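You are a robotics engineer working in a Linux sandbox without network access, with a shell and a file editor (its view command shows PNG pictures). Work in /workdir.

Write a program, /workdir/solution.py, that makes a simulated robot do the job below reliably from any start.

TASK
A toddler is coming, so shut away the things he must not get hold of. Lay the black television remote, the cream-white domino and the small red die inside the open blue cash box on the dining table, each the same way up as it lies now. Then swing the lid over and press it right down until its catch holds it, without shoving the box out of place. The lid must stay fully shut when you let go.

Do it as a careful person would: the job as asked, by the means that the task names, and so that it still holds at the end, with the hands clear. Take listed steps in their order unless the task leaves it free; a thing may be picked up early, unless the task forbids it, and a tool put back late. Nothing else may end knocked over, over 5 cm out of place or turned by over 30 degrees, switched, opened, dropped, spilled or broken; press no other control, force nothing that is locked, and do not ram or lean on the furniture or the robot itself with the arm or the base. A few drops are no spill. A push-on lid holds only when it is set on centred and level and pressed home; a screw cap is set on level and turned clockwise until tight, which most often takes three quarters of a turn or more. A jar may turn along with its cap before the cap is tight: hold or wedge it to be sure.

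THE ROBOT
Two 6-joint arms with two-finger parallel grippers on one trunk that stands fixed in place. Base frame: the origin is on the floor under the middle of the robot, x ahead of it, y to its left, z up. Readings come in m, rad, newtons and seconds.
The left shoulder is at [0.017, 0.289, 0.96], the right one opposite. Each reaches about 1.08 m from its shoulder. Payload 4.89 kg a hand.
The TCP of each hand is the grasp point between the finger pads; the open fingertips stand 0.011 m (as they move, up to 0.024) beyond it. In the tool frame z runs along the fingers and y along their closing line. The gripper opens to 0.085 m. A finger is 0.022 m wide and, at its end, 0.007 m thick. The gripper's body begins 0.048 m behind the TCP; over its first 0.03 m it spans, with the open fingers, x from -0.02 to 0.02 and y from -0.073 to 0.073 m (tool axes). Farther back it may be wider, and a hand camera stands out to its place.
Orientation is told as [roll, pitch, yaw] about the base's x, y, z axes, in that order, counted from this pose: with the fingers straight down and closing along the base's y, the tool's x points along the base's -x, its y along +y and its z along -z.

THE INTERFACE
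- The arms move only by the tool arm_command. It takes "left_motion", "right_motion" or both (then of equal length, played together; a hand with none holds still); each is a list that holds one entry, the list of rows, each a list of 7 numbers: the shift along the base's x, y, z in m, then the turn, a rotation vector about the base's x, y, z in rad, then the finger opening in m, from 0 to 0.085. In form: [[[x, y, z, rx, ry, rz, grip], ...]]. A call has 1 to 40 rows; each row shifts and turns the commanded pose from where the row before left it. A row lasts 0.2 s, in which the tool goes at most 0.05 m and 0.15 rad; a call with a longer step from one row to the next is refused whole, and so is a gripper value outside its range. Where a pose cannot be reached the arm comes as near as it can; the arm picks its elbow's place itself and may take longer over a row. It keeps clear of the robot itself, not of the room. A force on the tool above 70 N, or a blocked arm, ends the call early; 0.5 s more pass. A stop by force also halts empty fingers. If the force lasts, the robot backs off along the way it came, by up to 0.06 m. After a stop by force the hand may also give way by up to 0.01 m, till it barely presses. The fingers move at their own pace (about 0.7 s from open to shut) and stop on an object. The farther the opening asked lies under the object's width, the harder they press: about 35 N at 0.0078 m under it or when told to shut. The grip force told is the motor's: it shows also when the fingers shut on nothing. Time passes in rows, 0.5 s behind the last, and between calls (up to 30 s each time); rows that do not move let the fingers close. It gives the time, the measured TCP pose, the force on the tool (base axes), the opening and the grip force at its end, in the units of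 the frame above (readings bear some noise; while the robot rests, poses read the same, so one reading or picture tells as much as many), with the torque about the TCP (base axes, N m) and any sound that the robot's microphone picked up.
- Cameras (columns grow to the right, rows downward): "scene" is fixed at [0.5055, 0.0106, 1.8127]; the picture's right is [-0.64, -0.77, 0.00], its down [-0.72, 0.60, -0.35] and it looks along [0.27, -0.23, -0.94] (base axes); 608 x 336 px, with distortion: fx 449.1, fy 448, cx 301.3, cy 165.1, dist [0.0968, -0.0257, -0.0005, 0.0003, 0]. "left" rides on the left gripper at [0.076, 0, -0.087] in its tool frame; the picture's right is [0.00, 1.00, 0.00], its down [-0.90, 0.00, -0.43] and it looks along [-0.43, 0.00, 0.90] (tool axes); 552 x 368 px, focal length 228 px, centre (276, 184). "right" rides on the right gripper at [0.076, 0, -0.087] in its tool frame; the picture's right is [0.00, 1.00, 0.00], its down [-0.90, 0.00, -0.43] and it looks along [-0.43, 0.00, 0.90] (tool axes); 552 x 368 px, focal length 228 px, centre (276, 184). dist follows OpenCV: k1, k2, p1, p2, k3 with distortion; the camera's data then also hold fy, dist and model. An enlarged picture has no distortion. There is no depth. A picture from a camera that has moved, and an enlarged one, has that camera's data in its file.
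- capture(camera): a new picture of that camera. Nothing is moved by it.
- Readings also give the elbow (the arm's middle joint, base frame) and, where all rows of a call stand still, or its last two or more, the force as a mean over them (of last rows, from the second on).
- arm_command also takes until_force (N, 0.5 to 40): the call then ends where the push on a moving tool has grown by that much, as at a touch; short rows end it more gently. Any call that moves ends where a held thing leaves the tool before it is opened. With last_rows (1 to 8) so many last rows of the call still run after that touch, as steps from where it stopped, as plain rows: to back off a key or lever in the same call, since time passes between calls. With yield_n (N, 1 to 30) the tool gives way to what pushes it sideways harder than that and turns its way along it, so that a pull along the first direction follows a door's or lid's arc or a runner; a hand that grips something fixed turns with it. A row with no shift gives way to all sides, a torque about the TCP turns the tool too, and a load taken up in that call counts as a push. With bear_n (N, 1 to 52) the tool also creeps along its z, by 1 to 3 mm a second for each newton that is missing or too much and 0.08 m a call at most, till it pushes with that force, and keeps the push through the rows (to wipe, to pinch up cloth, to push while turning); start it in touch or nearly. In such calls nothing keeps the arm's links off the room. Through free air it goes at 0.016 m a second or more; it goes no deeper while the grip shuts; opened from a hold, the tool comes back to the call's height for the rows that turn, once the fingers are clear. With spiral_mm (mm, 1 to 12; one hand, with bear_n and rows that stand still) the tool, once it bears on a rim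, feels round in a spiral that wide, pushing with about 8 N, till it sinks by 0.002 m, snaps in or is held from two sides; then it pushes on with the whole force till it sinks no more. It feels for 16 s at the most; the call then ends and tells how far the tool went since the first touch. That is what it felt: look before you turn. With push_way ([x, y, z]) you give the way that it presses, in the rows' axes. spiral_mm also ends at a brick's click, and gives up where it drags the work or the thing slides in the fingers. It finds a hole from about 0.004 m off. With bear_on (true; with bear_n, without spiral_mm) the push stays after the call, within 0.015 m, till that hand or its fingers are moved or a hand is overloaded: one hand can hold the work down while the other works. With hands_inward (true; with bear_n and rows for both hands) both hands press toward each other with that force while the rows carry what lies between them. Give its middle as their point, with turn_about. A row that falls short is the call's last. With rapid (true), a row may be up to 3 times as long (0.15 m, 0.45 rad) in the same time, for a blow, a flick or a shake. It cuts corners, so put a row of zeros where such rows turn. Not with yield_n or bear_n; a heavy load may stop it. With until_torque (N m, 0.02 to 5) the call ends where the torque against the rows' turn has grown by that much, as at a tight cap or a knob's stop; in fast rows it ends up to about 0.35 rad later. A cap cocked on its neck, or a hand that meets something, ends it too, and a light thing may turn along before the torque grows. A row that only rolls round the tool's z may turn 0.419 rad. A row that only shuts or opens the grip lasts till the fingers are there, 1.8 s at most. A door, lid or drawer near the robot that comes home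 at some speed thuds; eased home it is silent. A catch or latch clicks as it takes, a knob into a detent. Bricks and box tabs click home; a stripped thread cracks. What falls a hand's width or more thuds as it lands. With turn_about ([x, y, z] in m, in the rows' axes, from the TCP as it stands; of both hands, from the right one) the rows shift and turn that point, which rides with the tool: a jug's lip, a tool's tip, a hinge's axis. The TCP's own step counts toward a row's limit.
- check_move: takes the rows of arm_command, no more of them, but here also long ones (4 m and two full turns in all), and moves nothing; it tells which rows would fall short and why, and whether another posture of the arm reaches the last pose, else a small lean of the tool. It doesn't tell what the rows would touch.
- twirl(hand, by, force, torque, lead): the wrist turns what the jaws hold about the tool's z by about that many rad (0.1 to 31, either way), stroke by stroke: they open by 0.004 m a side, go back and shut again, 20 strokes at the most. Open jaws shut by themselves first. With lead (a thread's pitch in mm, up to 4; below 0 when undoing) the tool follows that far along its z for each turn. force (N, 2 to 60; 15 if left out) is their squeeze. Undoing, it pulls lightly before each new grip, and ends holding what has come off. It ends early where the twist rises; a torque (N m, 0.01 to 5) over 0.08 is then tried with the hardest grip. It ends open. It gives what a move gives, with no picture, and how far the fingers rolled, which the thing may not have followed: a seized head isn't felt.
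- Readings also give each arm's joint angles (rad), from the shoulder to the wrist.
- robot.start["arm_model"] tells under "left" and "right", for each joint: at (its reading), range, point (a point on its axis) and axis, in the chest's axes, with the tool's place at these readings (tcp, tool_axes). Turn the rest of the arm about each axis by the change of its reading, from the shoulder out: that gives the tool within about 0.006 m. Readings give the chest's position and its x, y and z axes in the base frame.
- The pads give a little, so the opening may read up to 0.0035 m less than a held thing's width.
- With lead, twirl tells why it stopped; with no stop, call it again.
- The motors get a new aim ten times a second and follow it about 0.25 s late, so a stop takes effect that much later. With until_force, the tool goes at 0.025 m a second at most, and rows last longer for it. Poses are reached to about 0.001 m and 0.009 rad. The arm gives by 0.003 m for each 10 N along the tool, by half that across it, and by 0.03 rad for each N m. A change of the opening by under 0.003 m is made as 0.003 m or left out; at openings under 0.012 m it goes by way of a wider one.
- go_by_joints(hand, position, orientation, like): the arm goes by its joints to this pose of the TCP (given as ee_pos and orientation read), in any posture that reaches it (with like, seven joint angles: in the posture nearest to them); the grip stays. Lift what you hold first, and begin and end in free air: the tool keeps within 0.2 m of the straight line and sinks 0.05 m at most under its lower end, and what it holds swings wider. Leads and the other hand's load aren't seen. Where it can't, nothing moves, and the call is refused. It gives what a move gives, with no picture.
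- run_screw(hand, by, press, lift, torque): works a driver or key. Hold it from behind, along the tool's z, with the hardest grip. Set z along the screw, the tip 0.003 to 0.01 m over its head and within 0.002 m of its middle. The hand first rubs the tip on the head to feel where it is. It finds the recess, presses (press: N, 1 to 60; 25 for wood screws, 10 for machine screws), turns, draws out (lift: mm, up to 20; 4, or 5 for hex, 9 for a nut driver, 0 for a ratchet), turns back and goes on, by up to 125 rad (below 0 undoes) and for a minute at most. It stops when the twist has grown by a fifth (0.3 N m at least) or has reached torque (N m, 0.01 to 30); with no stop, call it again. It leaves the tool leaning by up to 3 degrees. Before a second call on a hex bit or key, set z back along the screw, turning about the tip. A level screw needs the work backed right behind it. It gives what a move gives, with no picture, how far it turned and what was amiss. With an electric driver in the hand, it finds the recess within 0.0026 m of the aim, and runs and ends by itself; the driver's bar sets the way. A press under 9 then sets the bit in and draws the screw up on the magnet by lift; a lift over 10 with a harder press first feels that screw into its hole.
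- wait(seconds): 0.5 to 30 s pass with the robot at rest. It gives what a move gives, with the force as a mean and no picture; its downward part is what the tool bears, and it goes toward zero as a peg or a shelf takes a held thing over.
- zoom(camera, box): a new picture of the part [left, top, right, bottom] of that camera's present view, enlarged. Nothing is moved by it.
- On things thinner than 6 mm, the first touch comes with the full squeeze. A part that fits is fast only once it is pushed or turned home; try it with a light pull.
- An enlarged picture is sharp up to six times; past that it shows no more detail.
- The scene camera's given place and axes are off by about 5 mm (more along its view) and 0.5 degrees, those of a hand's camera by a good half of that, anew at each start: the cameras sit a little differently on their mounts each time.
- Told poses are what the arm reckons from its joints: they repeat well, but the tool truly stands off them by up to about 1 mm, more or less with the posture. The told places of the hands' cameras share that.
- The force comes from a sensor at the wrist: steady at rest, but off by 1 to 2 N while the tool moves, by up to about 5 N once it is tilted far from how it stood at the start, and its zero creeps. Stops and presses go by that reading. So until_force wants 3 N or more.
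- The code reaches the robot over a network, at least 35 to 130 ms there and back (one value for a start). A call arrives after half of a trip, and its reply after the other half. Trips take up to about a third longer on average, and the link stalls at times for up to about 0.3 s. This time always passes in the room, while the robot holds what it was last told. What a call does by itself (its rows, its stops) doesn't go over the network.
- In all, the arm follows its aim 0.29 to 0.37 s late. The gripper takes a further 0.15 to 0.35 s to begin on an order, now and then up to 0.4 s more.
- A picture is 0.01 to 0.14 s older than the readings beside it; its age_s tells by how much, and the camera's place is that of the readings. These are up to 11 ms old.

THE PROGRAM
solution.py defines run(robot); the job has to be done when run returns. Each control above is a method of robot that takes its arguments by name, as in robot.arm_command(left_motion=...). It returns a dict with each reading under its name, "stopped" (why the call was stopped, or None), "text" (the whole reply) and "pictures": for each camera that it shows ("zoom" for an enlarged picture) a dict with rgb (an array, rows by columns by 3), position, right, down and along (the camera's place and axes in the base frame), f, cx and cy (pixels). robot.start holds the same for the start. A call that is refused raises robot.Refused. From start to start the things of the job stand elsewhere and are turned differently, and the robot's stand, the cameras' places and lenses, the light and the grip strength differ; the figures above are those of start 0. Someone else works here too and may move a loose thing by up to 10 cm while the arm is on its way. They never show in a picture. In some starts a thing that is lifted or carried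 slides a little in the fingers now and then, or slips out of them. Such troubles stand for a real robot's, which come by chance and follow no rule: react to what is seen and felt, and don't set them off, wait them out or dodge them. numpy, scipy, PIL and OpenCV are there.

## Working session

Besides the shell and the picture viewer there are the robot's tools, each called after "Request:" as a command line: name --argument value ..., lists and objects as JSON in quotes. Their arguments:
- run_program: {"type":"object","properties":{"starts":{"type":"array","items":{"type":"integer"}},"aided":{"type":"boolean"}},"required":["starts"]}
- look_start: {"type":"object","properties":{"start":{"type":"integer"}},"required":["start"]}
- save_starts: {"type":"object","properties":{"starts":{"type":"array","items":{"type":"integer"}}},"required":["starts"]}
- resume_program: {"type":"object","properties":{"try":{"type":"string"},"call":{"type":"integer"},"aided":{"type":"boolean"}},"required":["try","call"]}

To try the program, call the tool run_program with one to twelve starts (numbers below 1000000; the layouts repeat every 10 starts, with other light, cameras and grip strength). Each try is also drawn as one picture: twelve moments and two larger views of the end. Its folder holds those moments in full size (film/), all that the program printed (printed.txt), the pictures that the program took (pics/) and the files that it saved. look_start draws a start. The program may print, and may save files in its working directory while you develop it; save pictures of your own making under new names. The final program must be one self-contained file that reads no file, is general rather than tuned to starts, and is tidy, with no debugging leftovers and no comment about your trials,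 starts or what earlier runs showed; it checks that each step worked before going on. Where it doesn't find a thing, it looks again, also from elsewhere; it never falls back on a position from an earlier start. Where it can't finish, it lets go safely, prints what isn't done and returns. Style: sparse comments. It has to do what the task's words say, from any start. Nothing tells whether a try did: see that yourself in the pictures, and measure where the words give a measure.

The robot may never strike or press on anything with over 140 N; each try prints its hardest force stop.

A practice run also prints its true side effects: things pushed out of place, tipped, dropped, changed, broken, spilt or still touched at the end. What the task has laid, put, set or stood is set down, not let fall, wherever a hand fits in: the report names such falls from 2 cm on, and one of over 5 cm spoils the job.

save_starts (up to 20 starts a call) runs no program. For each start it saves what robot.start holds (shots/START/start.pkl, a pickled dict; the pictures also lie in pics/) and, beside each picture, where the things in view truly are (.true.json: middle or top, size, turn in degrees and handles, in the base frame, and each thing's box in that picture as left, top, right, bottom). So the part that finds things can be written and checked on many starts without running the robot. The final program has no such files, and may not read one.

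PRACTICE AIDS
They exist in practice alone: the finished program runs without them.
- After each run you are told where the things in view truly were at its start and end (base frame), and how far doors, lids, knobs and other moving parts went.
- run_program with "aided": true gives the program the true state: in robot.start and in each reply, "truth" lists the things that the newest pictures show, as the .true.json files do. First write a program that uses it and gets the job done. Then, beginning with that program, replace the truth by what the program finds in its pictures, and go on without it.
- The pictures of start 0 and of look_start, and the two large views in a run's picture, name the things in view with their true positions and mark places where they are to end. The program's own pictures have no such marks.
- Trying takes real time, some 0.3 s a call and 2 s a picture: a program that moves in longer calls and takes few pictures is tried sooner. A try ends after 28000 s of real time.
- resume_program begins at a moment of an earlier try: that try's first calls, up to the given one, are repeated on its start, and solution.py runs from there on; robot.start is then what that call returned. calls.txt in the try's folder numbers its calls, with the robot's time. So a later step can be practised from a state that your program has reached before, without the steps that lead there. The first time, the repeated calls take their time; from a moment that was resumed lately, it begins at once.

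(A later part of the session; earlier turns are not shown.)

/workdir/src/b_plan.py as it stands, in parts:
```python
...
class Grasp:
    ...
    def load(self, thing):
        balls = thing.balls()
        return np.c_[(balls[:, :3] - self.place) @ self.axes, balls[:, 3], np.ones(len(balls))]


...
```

View /workdir/v/a.png

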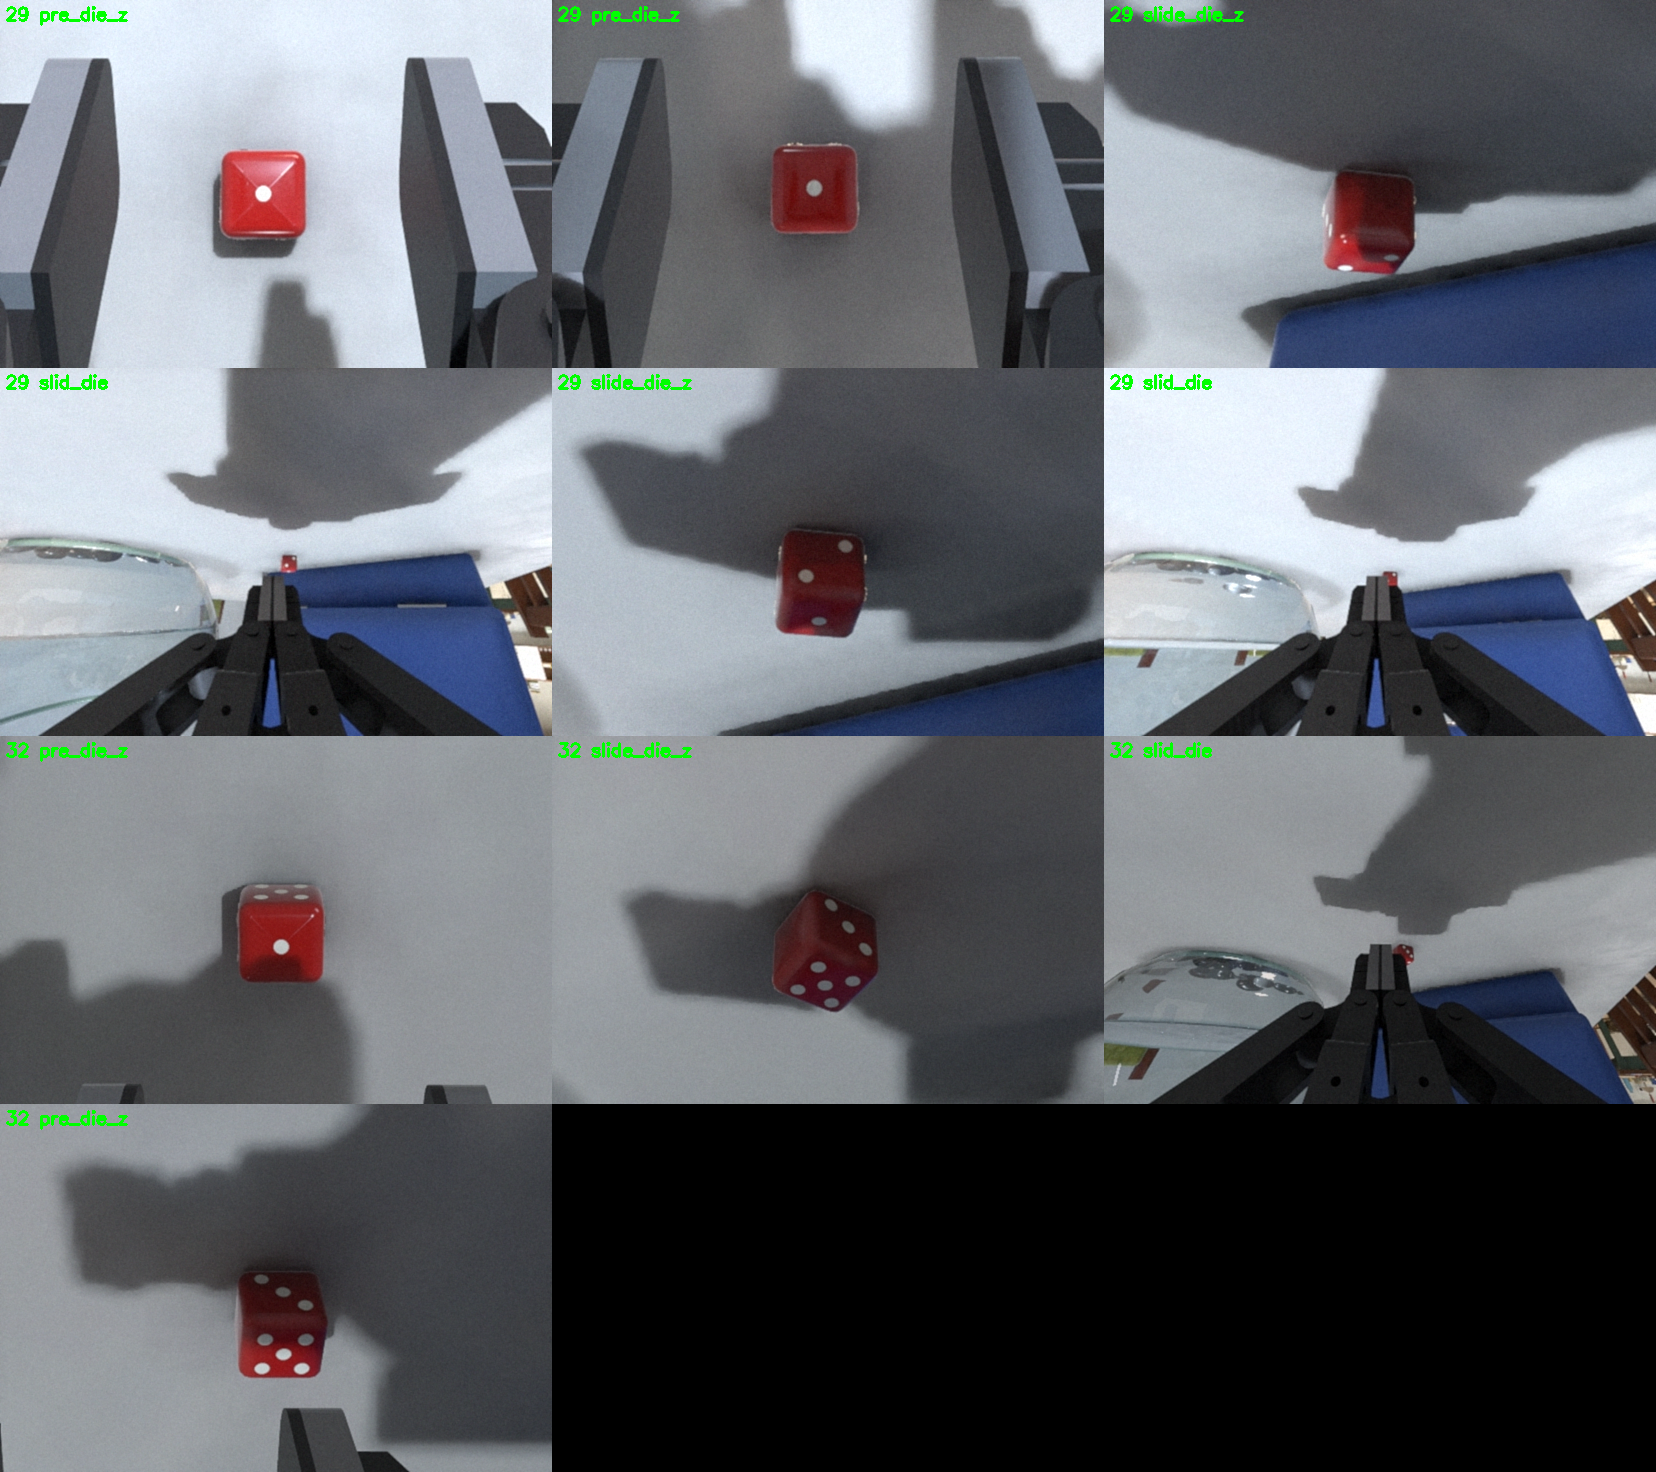

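```bash
cd /workdir && cat > m2.py <<'E'
import pickle,cv2,numpy as np,glob,sys,re
def montage(ims,n,path,scale=1.0):
    ims=[cv2.resize(i,None,fx=scale,fy=scale,interpolation=cv2.INTER_AREA) if scale!=1 else i for i in ims]
    while len(ims)%n: ims.append(ims[0]*0)
    cv2.imwrite(path,np.vstack([np.hstack(ims[i:i+n]) for i in range(0,len(ims),n)]))
if __name__=='__main__':
    ims=[]
    for d in sorted(glob.glob(sys.argv[1])):
        for e in pickle.load(open(d+'/log.pkl','rb')):
            if re.fullmatch(sys.argv[2],e['tag']):
                im=cv2.resize(e['pic']['rgb'][...,::-1].copy(),(552,368)); cv2.putText(im,f"{d.split('start')[1]} {e['tag']}",(5,20),0,0.7,(0,255,0),2); ims.append(im)
    montage(ims,int(sys.argv[3]),'v/a.png',float(sys.argv[4]))
E
python m2.py 'runs/00[789]_*' back 4 0.75; cp v/a.png v/b.png;  python m2.py 'runs/00[789]_*' 'pre_domino_z' 5 0.55
```

```text
(no output)
```

View /workdir/v/b.png

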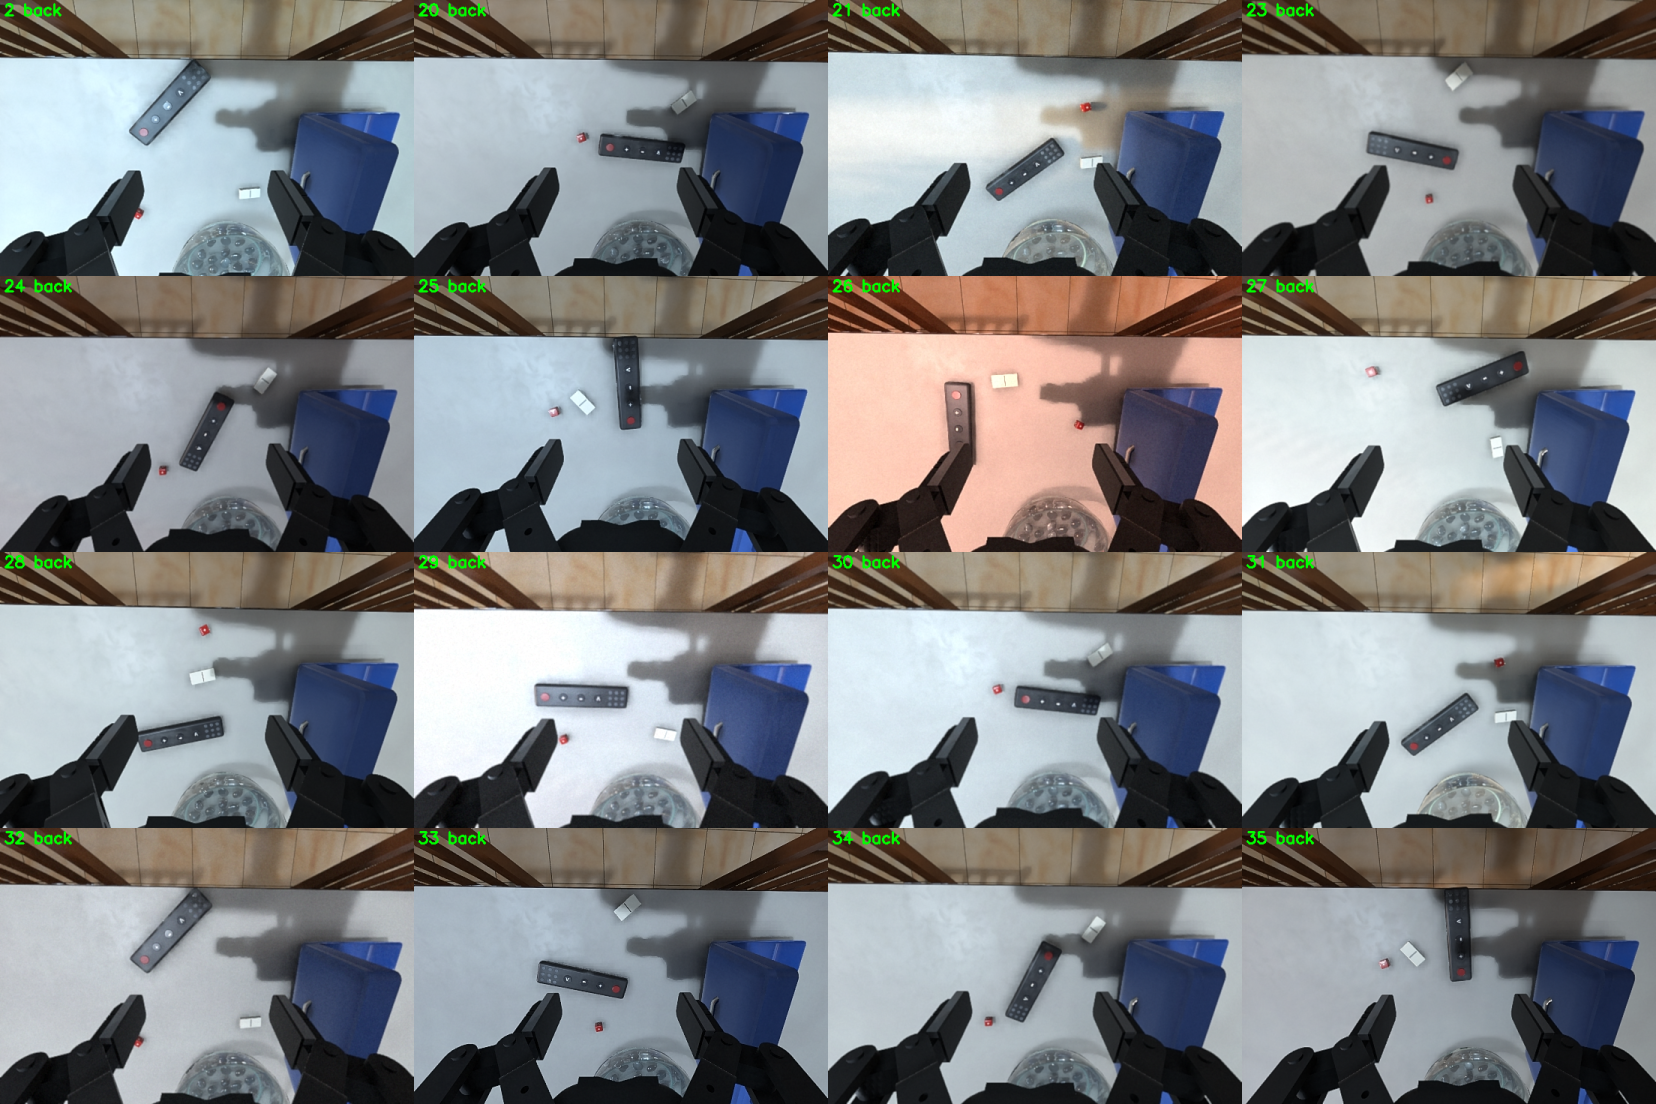

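View /workdir/v/a.png

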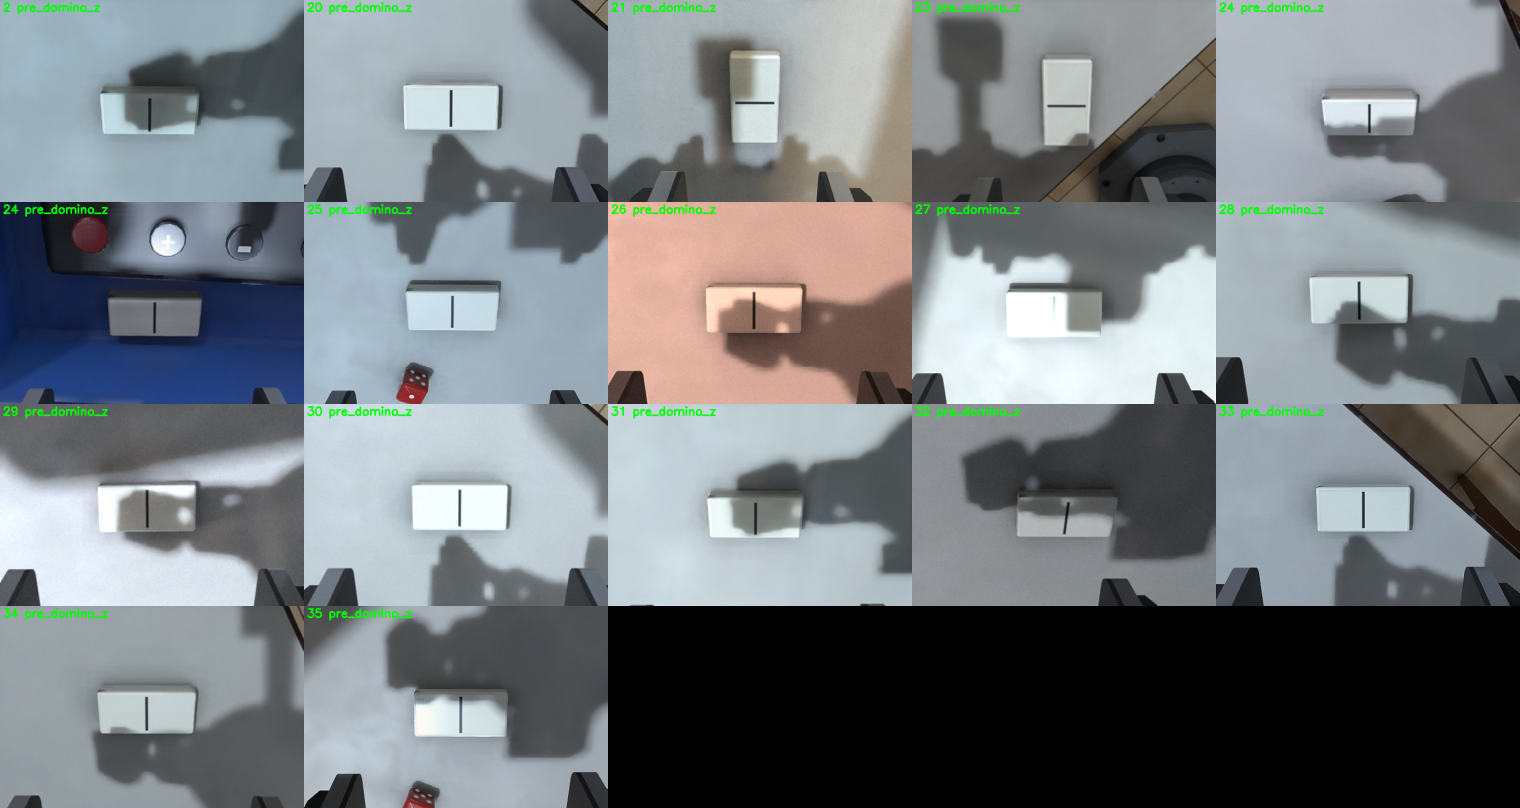

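```bash
cd /workdir && python m2.py 'runs/00[789]_*' start_scene 4 0.6; cp v/a.png v/b.png;  python m2.py 'runs/00[89]_*' 'start_right|box' 6 0.5
```

```text
(no output)
```

View /workdir/v/b.png

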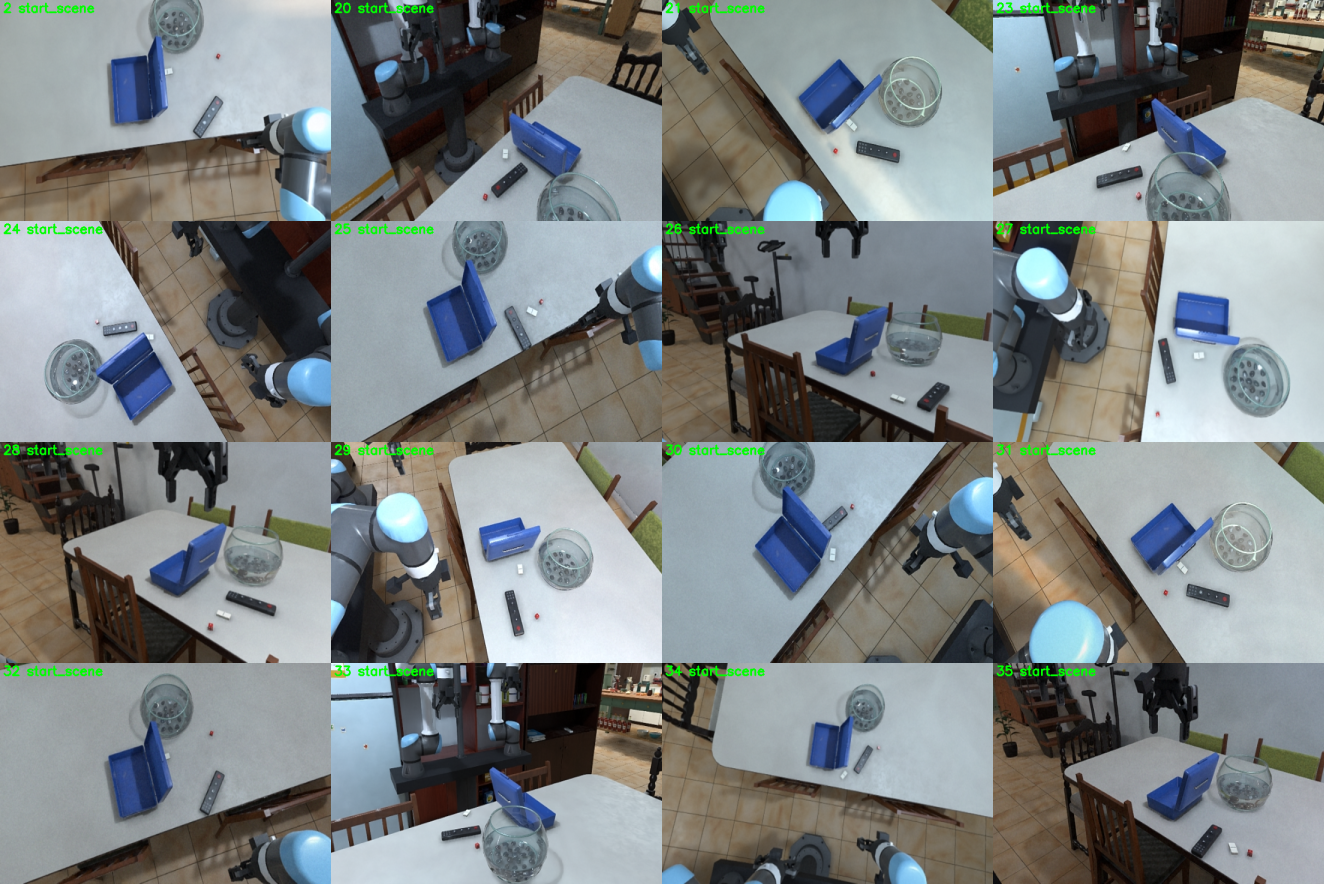

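View /workdir/v/a.png

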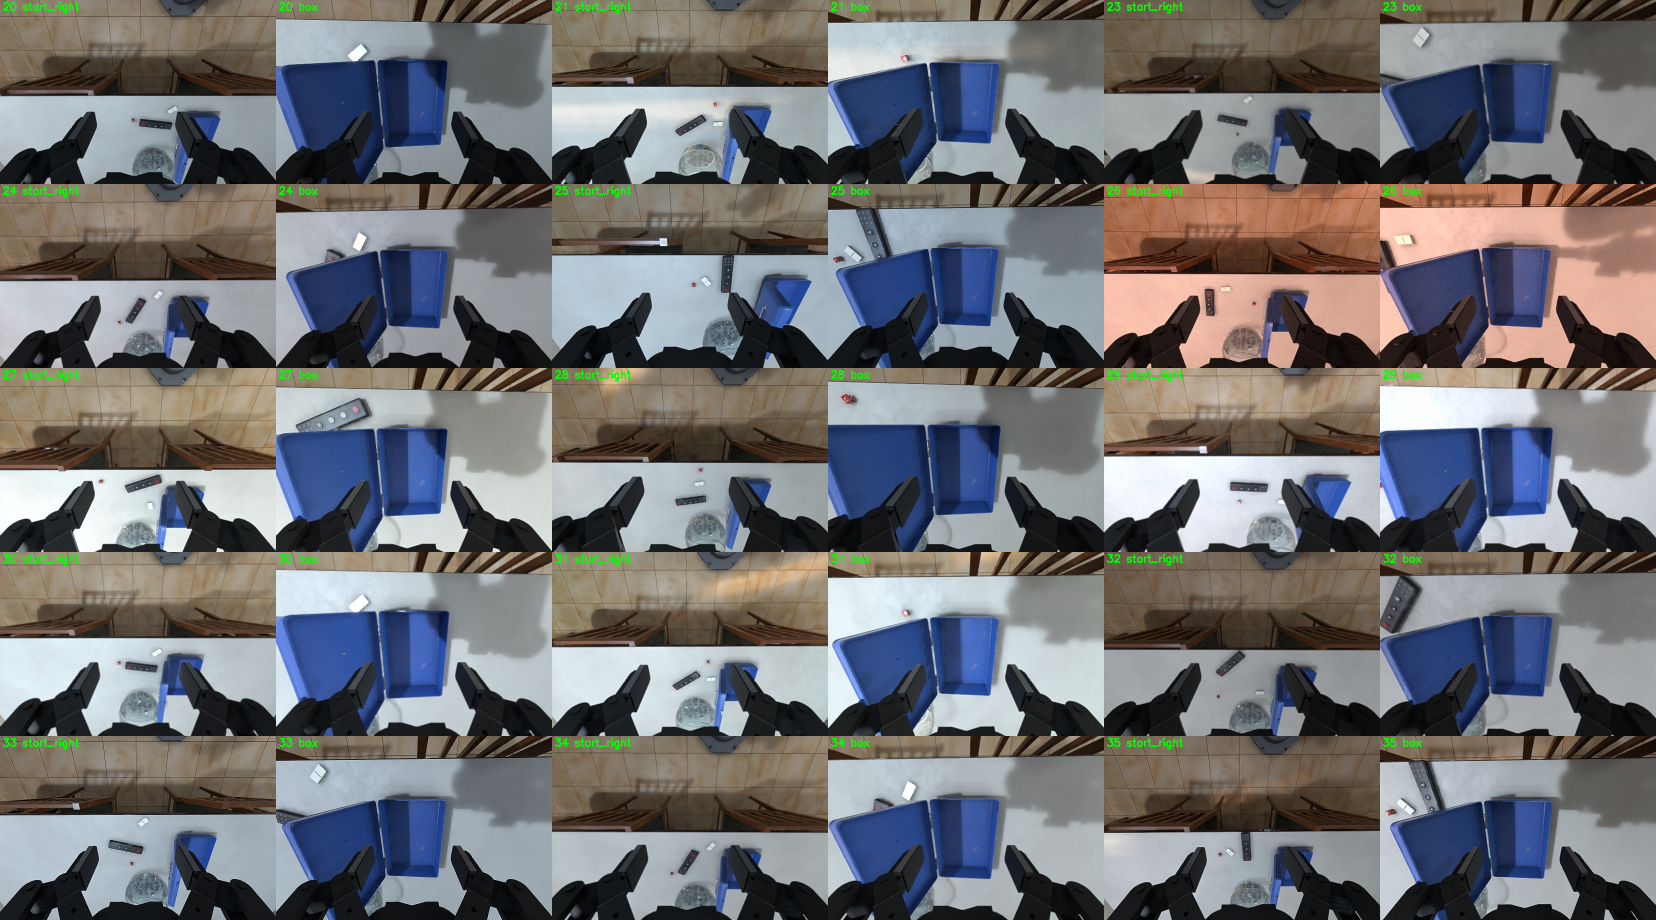

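```bash
cd /workdir && ls -la . src runs && cat src/a_geom.py
```

```text
.:
total 164
drwxr-xr-x  8 agent agent  4096 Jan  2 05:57 .
drwxr-xr-x 22 root  root   4096 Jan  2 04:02 ..
-rw-r--r--  1 agent agent  2990 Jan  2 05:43 a.txt
-rw-r--r--  1 agent agent  2971 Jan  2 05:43 b.txt
-rw-r--r--  1 agent agent   947 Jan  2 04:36 common.py
-rw-r--r--  1 agent agent  1762 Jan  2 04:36 exp1.py
-rw-r--r--  1 agent agent  1725 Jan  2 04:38 exp2.py
-rw-r--r--  1 agent agent  1398 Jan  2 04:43 exp3.py
-rw-r--r--  1 agent agent  1340 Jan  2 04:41 g1.py
-rw-r--r--  1 agent agent  1295 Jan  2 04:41 g2.py
-rw-r--r--  1 agent agent  1796 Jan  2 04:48 g3.py
-rw-r--r--  1 agent agent  1313 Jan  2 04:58 g4.py
-rw-r--r--  1 agent agent  2093 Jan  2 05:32 g5.py
-rw-r--r--  1 agent agent  1563 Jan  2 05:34 g6.py
-rw-r--r--  1 agent agent  1698 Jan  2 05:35 g7.py
-rw-r--r--  1 agent agent  1239 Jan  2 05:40 g7a.txt
-rw-r--r--  1 agent agent  1234 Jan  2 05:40 g7b.txt
-rw-r--r--  1 agent agent  2002 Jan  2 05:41 g8.py
-rw-r--r--  1 agent agent  2489 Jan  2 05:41 g8a.txt
-rw-r--r--  1 agent agent  2478 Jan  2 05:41 g8b.txt
-rw-r--r--  1 agent agent   732 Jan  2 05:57 m2.py
-rw-r--r--  1 agent agent   472 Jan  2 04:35 mont.py
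drwxr-xr-x  2 agent agent  4096 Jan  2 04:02 pics
drwxr-xr-x 23 agent agent  4096 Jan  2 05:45 runs
drwxr-xr-x 22 agent agent  4096 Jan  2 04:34 shots
-rw-r--r--  1 agent agent   850 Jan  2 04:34 show.py
-rw-r--r--  1 agent agent 37732 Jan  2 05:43 solution.py
drwxr-xr-x  2 agent agent  4096 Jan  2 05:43 src
drwxr-xr-x  3 agent agent  4096 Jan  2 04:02 start0
-rw-r--r--  1 agent agent  1333 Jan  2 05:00 t2.py
-rw-r--r--  1 agent agent  2445 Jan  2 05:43 t_plan.py
drwxr-xr-x  2 agent agent  4096 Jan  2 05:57 v

runs:
total 92
drwxr-xr-x 23 agent agent 4096 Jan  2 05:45 .
drwxr-xr-x  8 agent agent 4096 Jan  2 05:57 ..
drwxr-xr-x  4 agent agent 4096 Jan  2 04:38 002_start1
drwxr-xr-x  4 agent agent 4096 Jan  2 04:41 003_start1
drwxr-xr-x  4 agent agent 4096 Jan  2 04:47 004_start1
drwxr-xr-x  4 agent agent 4096 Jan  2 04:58 005_start1
drwxr-xr-x  4 agent agent 4096 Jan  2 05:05 006_start2
drwxr-xr-x  4 agent agent 4096 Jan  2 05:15 007_start2
drwxr-xr-x  4 agent agent 4096 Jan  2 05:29 008_start20
drwxr-xr-x  4 agent agent 4096 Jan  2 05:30 008_start21
drwxr-xr-x  4 agent agent 4096 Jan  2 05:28 008_start23
drwxr-xr-x  4 agent agent 4096 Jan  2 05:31 008_start24
drwxr-xr-x  4 agent agent 4096 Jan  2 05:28 008_start25
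drwxr-xr-x  4 agent agent 4096 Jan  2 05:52 009_start26
drwxr-xr-x  4 agent agent 4096 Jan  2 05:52 009_start27
drwxr-xr-x  4 agent agent 4096 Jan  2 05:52 009_start28
drwxr-xr-x  4 agent agent 4096 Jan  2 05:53 009_start29
drwxr-xr-x  4 agent agent 4096 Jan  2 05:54 009_start30
drwxr-xr-x  4 agent agent 4096 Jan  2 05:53 009_start31
drwxr-xr-x  4 agent agent 4096 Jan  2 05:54 009_start32
drwxr-xr-x  4 agent agent 4096 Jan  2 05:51 009_start33
drwxr-xr-x  4 agent agent 4096 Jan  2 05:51 009_start34
drwxr-xr-x  4 agent agent 4096 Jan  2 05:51 009_start35

src:
total 52
drwxr-xr-x 2 agent agent  4096 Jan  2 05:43 .
drwxr-xr-x 8 agent agent  4096 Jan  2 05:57 ..
-rw-r--r-- 1 agent agent 11226 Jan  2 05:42 a_geom.py
-rw-r--r-- 1 agent agent 15148 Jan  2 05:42 b_plan.py
-rw-r--r-- 1 agent agent  3232 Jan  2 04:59 d_hand.py
-rw-r--r-- 1 agent agent  2175 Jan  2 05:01 dev0.py
-rw-r--r-- 1 agent agent  8126 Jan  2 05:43 dev1.py
"""Shut the remote, the domino and the die away in the cash box."""
from dataclasses import dataclass, replace
from itertools import product

import cv2
import numpy as np
from scipy.optimize import least_squares, minimize
from scipy.spatial.transform import Rotation

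SIZES = {"remote": (0.18, 0.046, 0.018), "domino": (0.048, 0.024, 0.009), "die": (0.016, 0.016, 0.016)}

# The cash box in its own frame: origin under its middle, x along the hinge, y toward the lock.
BOX_HALF = np.array([0.125, 0.084])
INNER_HALF = np.array([0.1215, 0.0805])
RIM, FLOOR = 0.053, 0.004
HINGE = np.array([0.0, -0.086, 0.054])
LID_LENGTH, LID_THICK = 0.170, 0.028
LID_OPEN = np.radians(105)

BOWL_RADIUS, BOWL_MIDDLE = 0.13, 0.088
CHAIR_GAP, CHAIR_RISE = 0.04, 0.105

DOWN = np.diag([-1.0, 1.0, -1.0])
UP = np.array([0.0, 0.0, 1.0])
PAD_HALF = 0.011
WIDE = 0.085
LINK_RADII = np.repeat([0.052, 0.058, 0.064], [5, 1, 8])
APPROACH, OVER_RIM, RELEASE = 0.075, 0.072, 0.008


class Trouble(Exception):
    """A step did not go as planned."""


# ---------------------------------------------------------------- geometry

def turn(vector):
    return Rotation.from_rotvec(vector).as_matrix()


def about(axis, angle):
    return turn(np.multiply.outer(angle, np.eye(3)[axis]))


def wrap(angle, period=2 * np.pi):
    return (angle + period / 2) % period - period / 2


def unit(vector):
    return vector / (np.linalg.norm(vector, axis=-1, keepdims=True) + 1e-12)


def axes_of(pose):
    """Tool axes of poses given as x, y, z, lean about x, lean about y, yaw."""
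    pose = np.asarray(pose, float)
    return turn(pose[..., 3:] * [1, 1, 0]) @ about(2, pose[..., 5]) @ DOWN


def pose_of(place, axes):
    along = axes[..., 2]
    lean = unit(np.cross(-UP, along)) * np.arccos(np.clip(-along[..., 2:], -1, 1))
    flat = turn(-lean) @ axes @ DOWN
    yaw = np.arctan2(flat[..., 1:2, 0], flat[..., 0:1, 0])
    return np.concatenate([place, lean[..., :2], yaw], axis=-1)


def shifted(pose, shift):
    shift = np.asarray(shift, float)
    return pose + np.concatenate([shift, np.zeros_like(shift)], axis=-1)


def corners(low, high):
    return np.array([[x, y, z] for z in (low[2], high[2])
                     for x, y in ((low[0], low[1]), (high[0], low[1]), (high[0], high[1]), (low[0], high[1]))])


@dataclass
class Solid:
    middle: np.ndarray
    axes: np.ndarray
    half: np.ndarray
    radius: float = 0.0

    def distance(self, points):
        x, y, z = np.abs(self.axes.T @ (points - self.middle).reshape(-1, 3).T) - self.half[:, None]
        outside = np.sqrt(np.maximum(x, 0) ** 2 + np.maximum(y, 0) ** 2 + np.maximum(z, 0) ** 2)
        inside = np.minimum(np.maximum(np.maximum(x, y), z), 0)
        return (outside + inside - self.radius).reshape(points.shape[:-1])


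def block(origin, axes, low, high):
    low, high = np.array(low, float), np.array(high, float)
    return Solid(origin + axes @ (low + high) / 2, axes, (high - low) / 2)


@dataclass
class Thing:
    name: str
    foot: np.ndarray
    yaw: float
    size: tuple

    def solid(self):
        length, width, height = self.size
        return block(self.foot, about(2, self.yaw), (-length / 2, -width / 2, 0), (length / 2, width / 2, height))

    @property
    def long(self):
        return self.size[0] > WIDE

    def balls(self):
        """Balls (x, y, z, radius) that fill the thing, in its own frame."""
        radius = min(self.size) / 2 * (0.5 if self.name == "die" else 1.0)
        spans = [np.linspace(-s / 2 + radius, s / 2 - radius, int(np.ceil((s - 2 * radius) / 0.016 - 1e-6)) + 1)
                 for s in self.size]
        middles = np.stack(np.meshgrid(*spans), axis=-1).reshape(-1, 3) + UP * self.size[2] / 2
        return np.c_[middles, np.full(len(middles), radius * 1.2)]


@dataclass
class Box:
    foot: np.ndarray
    yaw: float
    lid: float = LID_OPEN

    @property
    def axes(self):
        return about(2, self.yaw)

    def to_room(self, local):
        return self.foot + np.asarray(local, float) @ self.axes.T

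    def to_local(self, points):
        return (points - self.foot) @ self.axes

    def covers(self, point):
        return bool(np.all(np.abs(self.to_local(point)[:2]) < BOX_HALF))

    def walls(self):
        (x, y), (inner_x, inner_y) = BOX_HALF, INNER_HALF
        spans = [((-x, -y), (x, -inner_y)), ((-x, inner_y), (x, y)), ((-x, -y), (-inner_x, y)), ((inner_x, -y), (x, y))]
        return [block(self.foot, self.axes, (*low, 0), (*high, RIM)) for low, high in spans]

    def lid_solids(self):
        hinge, axes = self.to_room(HINGE), self.axes @ about(0, self.lid)
        return [block(hinge, axes, (-BOX_HALF[0], 0, 0), (BOX_HALF[0], LID_LENGTH + 0.005, LID_THICK)),
                block(hinge, axes, (-0.058, 0.078, 0), (0.058, 0.094, LID_THICK + 0.017))]


class World:
    """What is known of the table and of all that stands on and around it."""

    def __init__(self, box):
        self.box = box
        self.things = {}
        self.edge = None
        self.bowl = None

    @property
    def table(self):
        return self.box.foot[2]

    def support(self, point):
        return self.table + FLOOR * self.box.covers(point)

    def inland(self, points):
        """How far points lie inside the table's near edge."""
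        direction, offset = self.edge
        return points @ direction - offset

    def surroundings(self):
        solids = []
        if self.bowl is not None:
            solids.append(Solid(self.bowl + UP * BOWL_MIDDLE, np.eye(3), np.zeros(3), BOWL_RADIUS))
        if self.edge is not None:
            direction, offset = self.edge
            axes = np.c_[direction, np.cross(UP, direction), UP]
            solids.append(block(direction * offset, axes, (-0.12, -2, 0), (-CHAIR_GAP, 2, self.table + CHAIR_RISE)))
        return solids

    def solids(self, without=None):
        things = [thing.solid() for name, thing in self.things.items() if name != without]
        return self.box.walls() + self.box.lid_solids() + self.surroundings() + things


# ---------------------------------------------------------------- the arm's shape and reach

def tip_reach(opening):
    """How far the fingertips stand beyond the TCP."""
    return np.sqrt(0.0575 ** 2 - (opening / 2 - 0.0057) ** 2) - 0.033


def hand_balls(opening, camera):
    """Balls (x, y, z, radius, may touch the floor) that cover the gripper and its camera, in the tool frame."""
    tip, face = tip_reach(opening), opening / 2
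    swing = 0.57 - np.arcsin((face - 0.0057) / 0.0575)
    crank = (0.0306 + 0.0318 * np.cos(swing), -0.0835 + 0.0318 * np.sin(swing))
    root, knuckle = (face + 0.007, tip - 0.045), (face + 0.0255, tip - 0.051)
    bars = [((face + 0.0035, tip - 0.003), (face + 0.0035, tip - 0.003), 1, 0.0035, 0.012),
            ((face + 0.0065, tip - 0.012), (face + 0.0065, tip - 0.034), 3, 0.0065, 0.012),
            (root, knuckle, 2, 0.008, 0.015), (knuckle, crank, 5, 0.007, 0.013),
            (root, (0.0132, -0.0775), 4, 0.007, 0.0195)]
    balls = [(sx * (half - radius), sy * y, z, radius) for start, end, count, radius, half in bars
             for y, z in np.linspace(start, end, count) for sx in (-1, 1) for sy in (-1, 1)]
    balls += [(0, 0, -0.068, 0.021), (0, 0.024, -0.085, 0.021), (0, -0.024, -0.085, 0.021)]
    balls += [(0.026 * np.cos(a), 0.026 * np.sin(a), -0.111, 0.014) for a in np.arange(8) * np.pi / 4]
    balls += [(0, 0, z, 0.041) for z in np.arange(-0.135, -0.22, -0.025)]
    balls += [(camera[0] + 0.006, camera[1] + y, camera[2] - 0.011, 0.02) for y in (-0.012, 0.012)]
    balls = np.array(balls + [(0.05, 0, -0.118, 0.012)])
    return np.c_[balls, balls[:, 2] > tip - 0.036]


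class Arm:
    """Link places and joint margins of one arm, for many poses at once."""

    def __init__(self, start, hand):
        model = start["arm_model"][hand]
        points, tcp = np.array(model["point"]), np.array(model["tcp"])
        across, along = np.array(model["axis"][1]), np.array(model["tool_axes"])[:, 2]
        flat = points - np.outer(points @ across, across)
        self.base = points[0] + start["chest position"]
        self.upper, self.fore = np.linalg.norm(flat[3] - flat[1]), np.linalg.norm(flat[4] - flat[3])
        self.hand_length = abs((tcp - points[5]) @ along)
        wrist = tcp - unit(tcp - points[6]) * self.hand_length
        self.wrist_length = np.linalg.norm(wrist - points[5])
        self.offset = (wrist - points[0]) @ across
        axes = Rotation.from_euler("xyz", start[hand + "_orientation"]).as_matrix() @ DOWN
        view = start["pictures"][hand]
        self.camera = (view["position"] - np.array(start[hand + "_ee_pos"])) @ axes
        self.camera_axes = axes.T @ np.c_[view["right"], view["down"], view["along"]]

    def posture(self, poses):
        """For each pose: middles of balls along wrist and forearm, how far it overstrains the arm, and its yaw
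        counted the way that the last joint can turn."""
        axes = axes_of(poses)
        along = axes[:, :, 2]
        wrist = poses[:, :3] - self.hand_length * along
        x, y = (wrist - self.base)[:, :2].T
        bearing = np.arctan2(y, x) - np.arcsin(np.clip(self.offset / np.hypot(x, y), -1, 1))
        outward = np.c_[np.cos(bearing), np.sin(bearing), 0 * x]
        across = np.cross(UP, outward)
        link = unit(np.cross(along, across))
        knee = wrist - self.wrist_length * link
        reach, rise = ((knee - self.base) * outward).sum(1), knee[:, 2] - self.base[2]
        span = np.hypot(reach, rise)
        cosine = (self.upper ** 2 + span ** 2 - self.fore ** 2) / (2 * self.upper * span)
        slope = (np.arctan2(rise, reach) + np.arccos(np.clip(cosine, -1, 1)))[:, None]
        elbow = self.base + self.upper * (outward * np.cos(slope) + UP * np.sin(slope))
        cuff = knee - self.offset * across
        roll = np.arctan2((axes[:, :, 1] * link).sum(1), (axes[:, :, 1] * np.cross(link, along)).sum(1))
        strain = np.maximum(span - (self.upper + self.fore - 0.01), 0) + np.maximum(0.35 - span, 0)
        strain += 0.1 * (np.maximum(np.abs(roll) - 2.85, 0) + np.maximum(np.abs((along * across).sum(1)) - 0.85, 0))
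        links = [wrist, (wrist + knee) / 2, knee - 0.018 * link, *np.linspace(knee, cuff, 5)[1:],
                 *np.linspace(cuff, elbow, 15)[1:8]]
        return np.stack(links, axis=1), strain, bearing - roll + wrap(poses[:, 5] - bearing + roll)

    def unwound(self, poses):
        poses = np.array(poses, float)
        poses[..., 5] = self.posture(poses.reshape(-1, 6))[2].reshape(poses.shape[:-1])
        return poses

    def judge(self, poses, balls, solids, floor, touching=False):
        """Clearance and strain of each pose. With touching, the fingertips and their load may meet the floor."""
        links, strain, _ = self.posture(poses)
        points = np.concatenate([poses[:, None, :3] + balls[:, :3] @ axes_of(poses).transpose(0, 2, 1), links], axis=1)
        radii = np.r_[balls[:, 3], LINK_RADII]
        gaps = points[..., 2] - floor
        if touching:
            gaps[:, np.flatnonzero(balls[:, 4])] = 1.0
        for solid in solids:
            gaps = np.minimum(gaps, solid.distance(points))
        return (gaps - radii).min(1), strain
```

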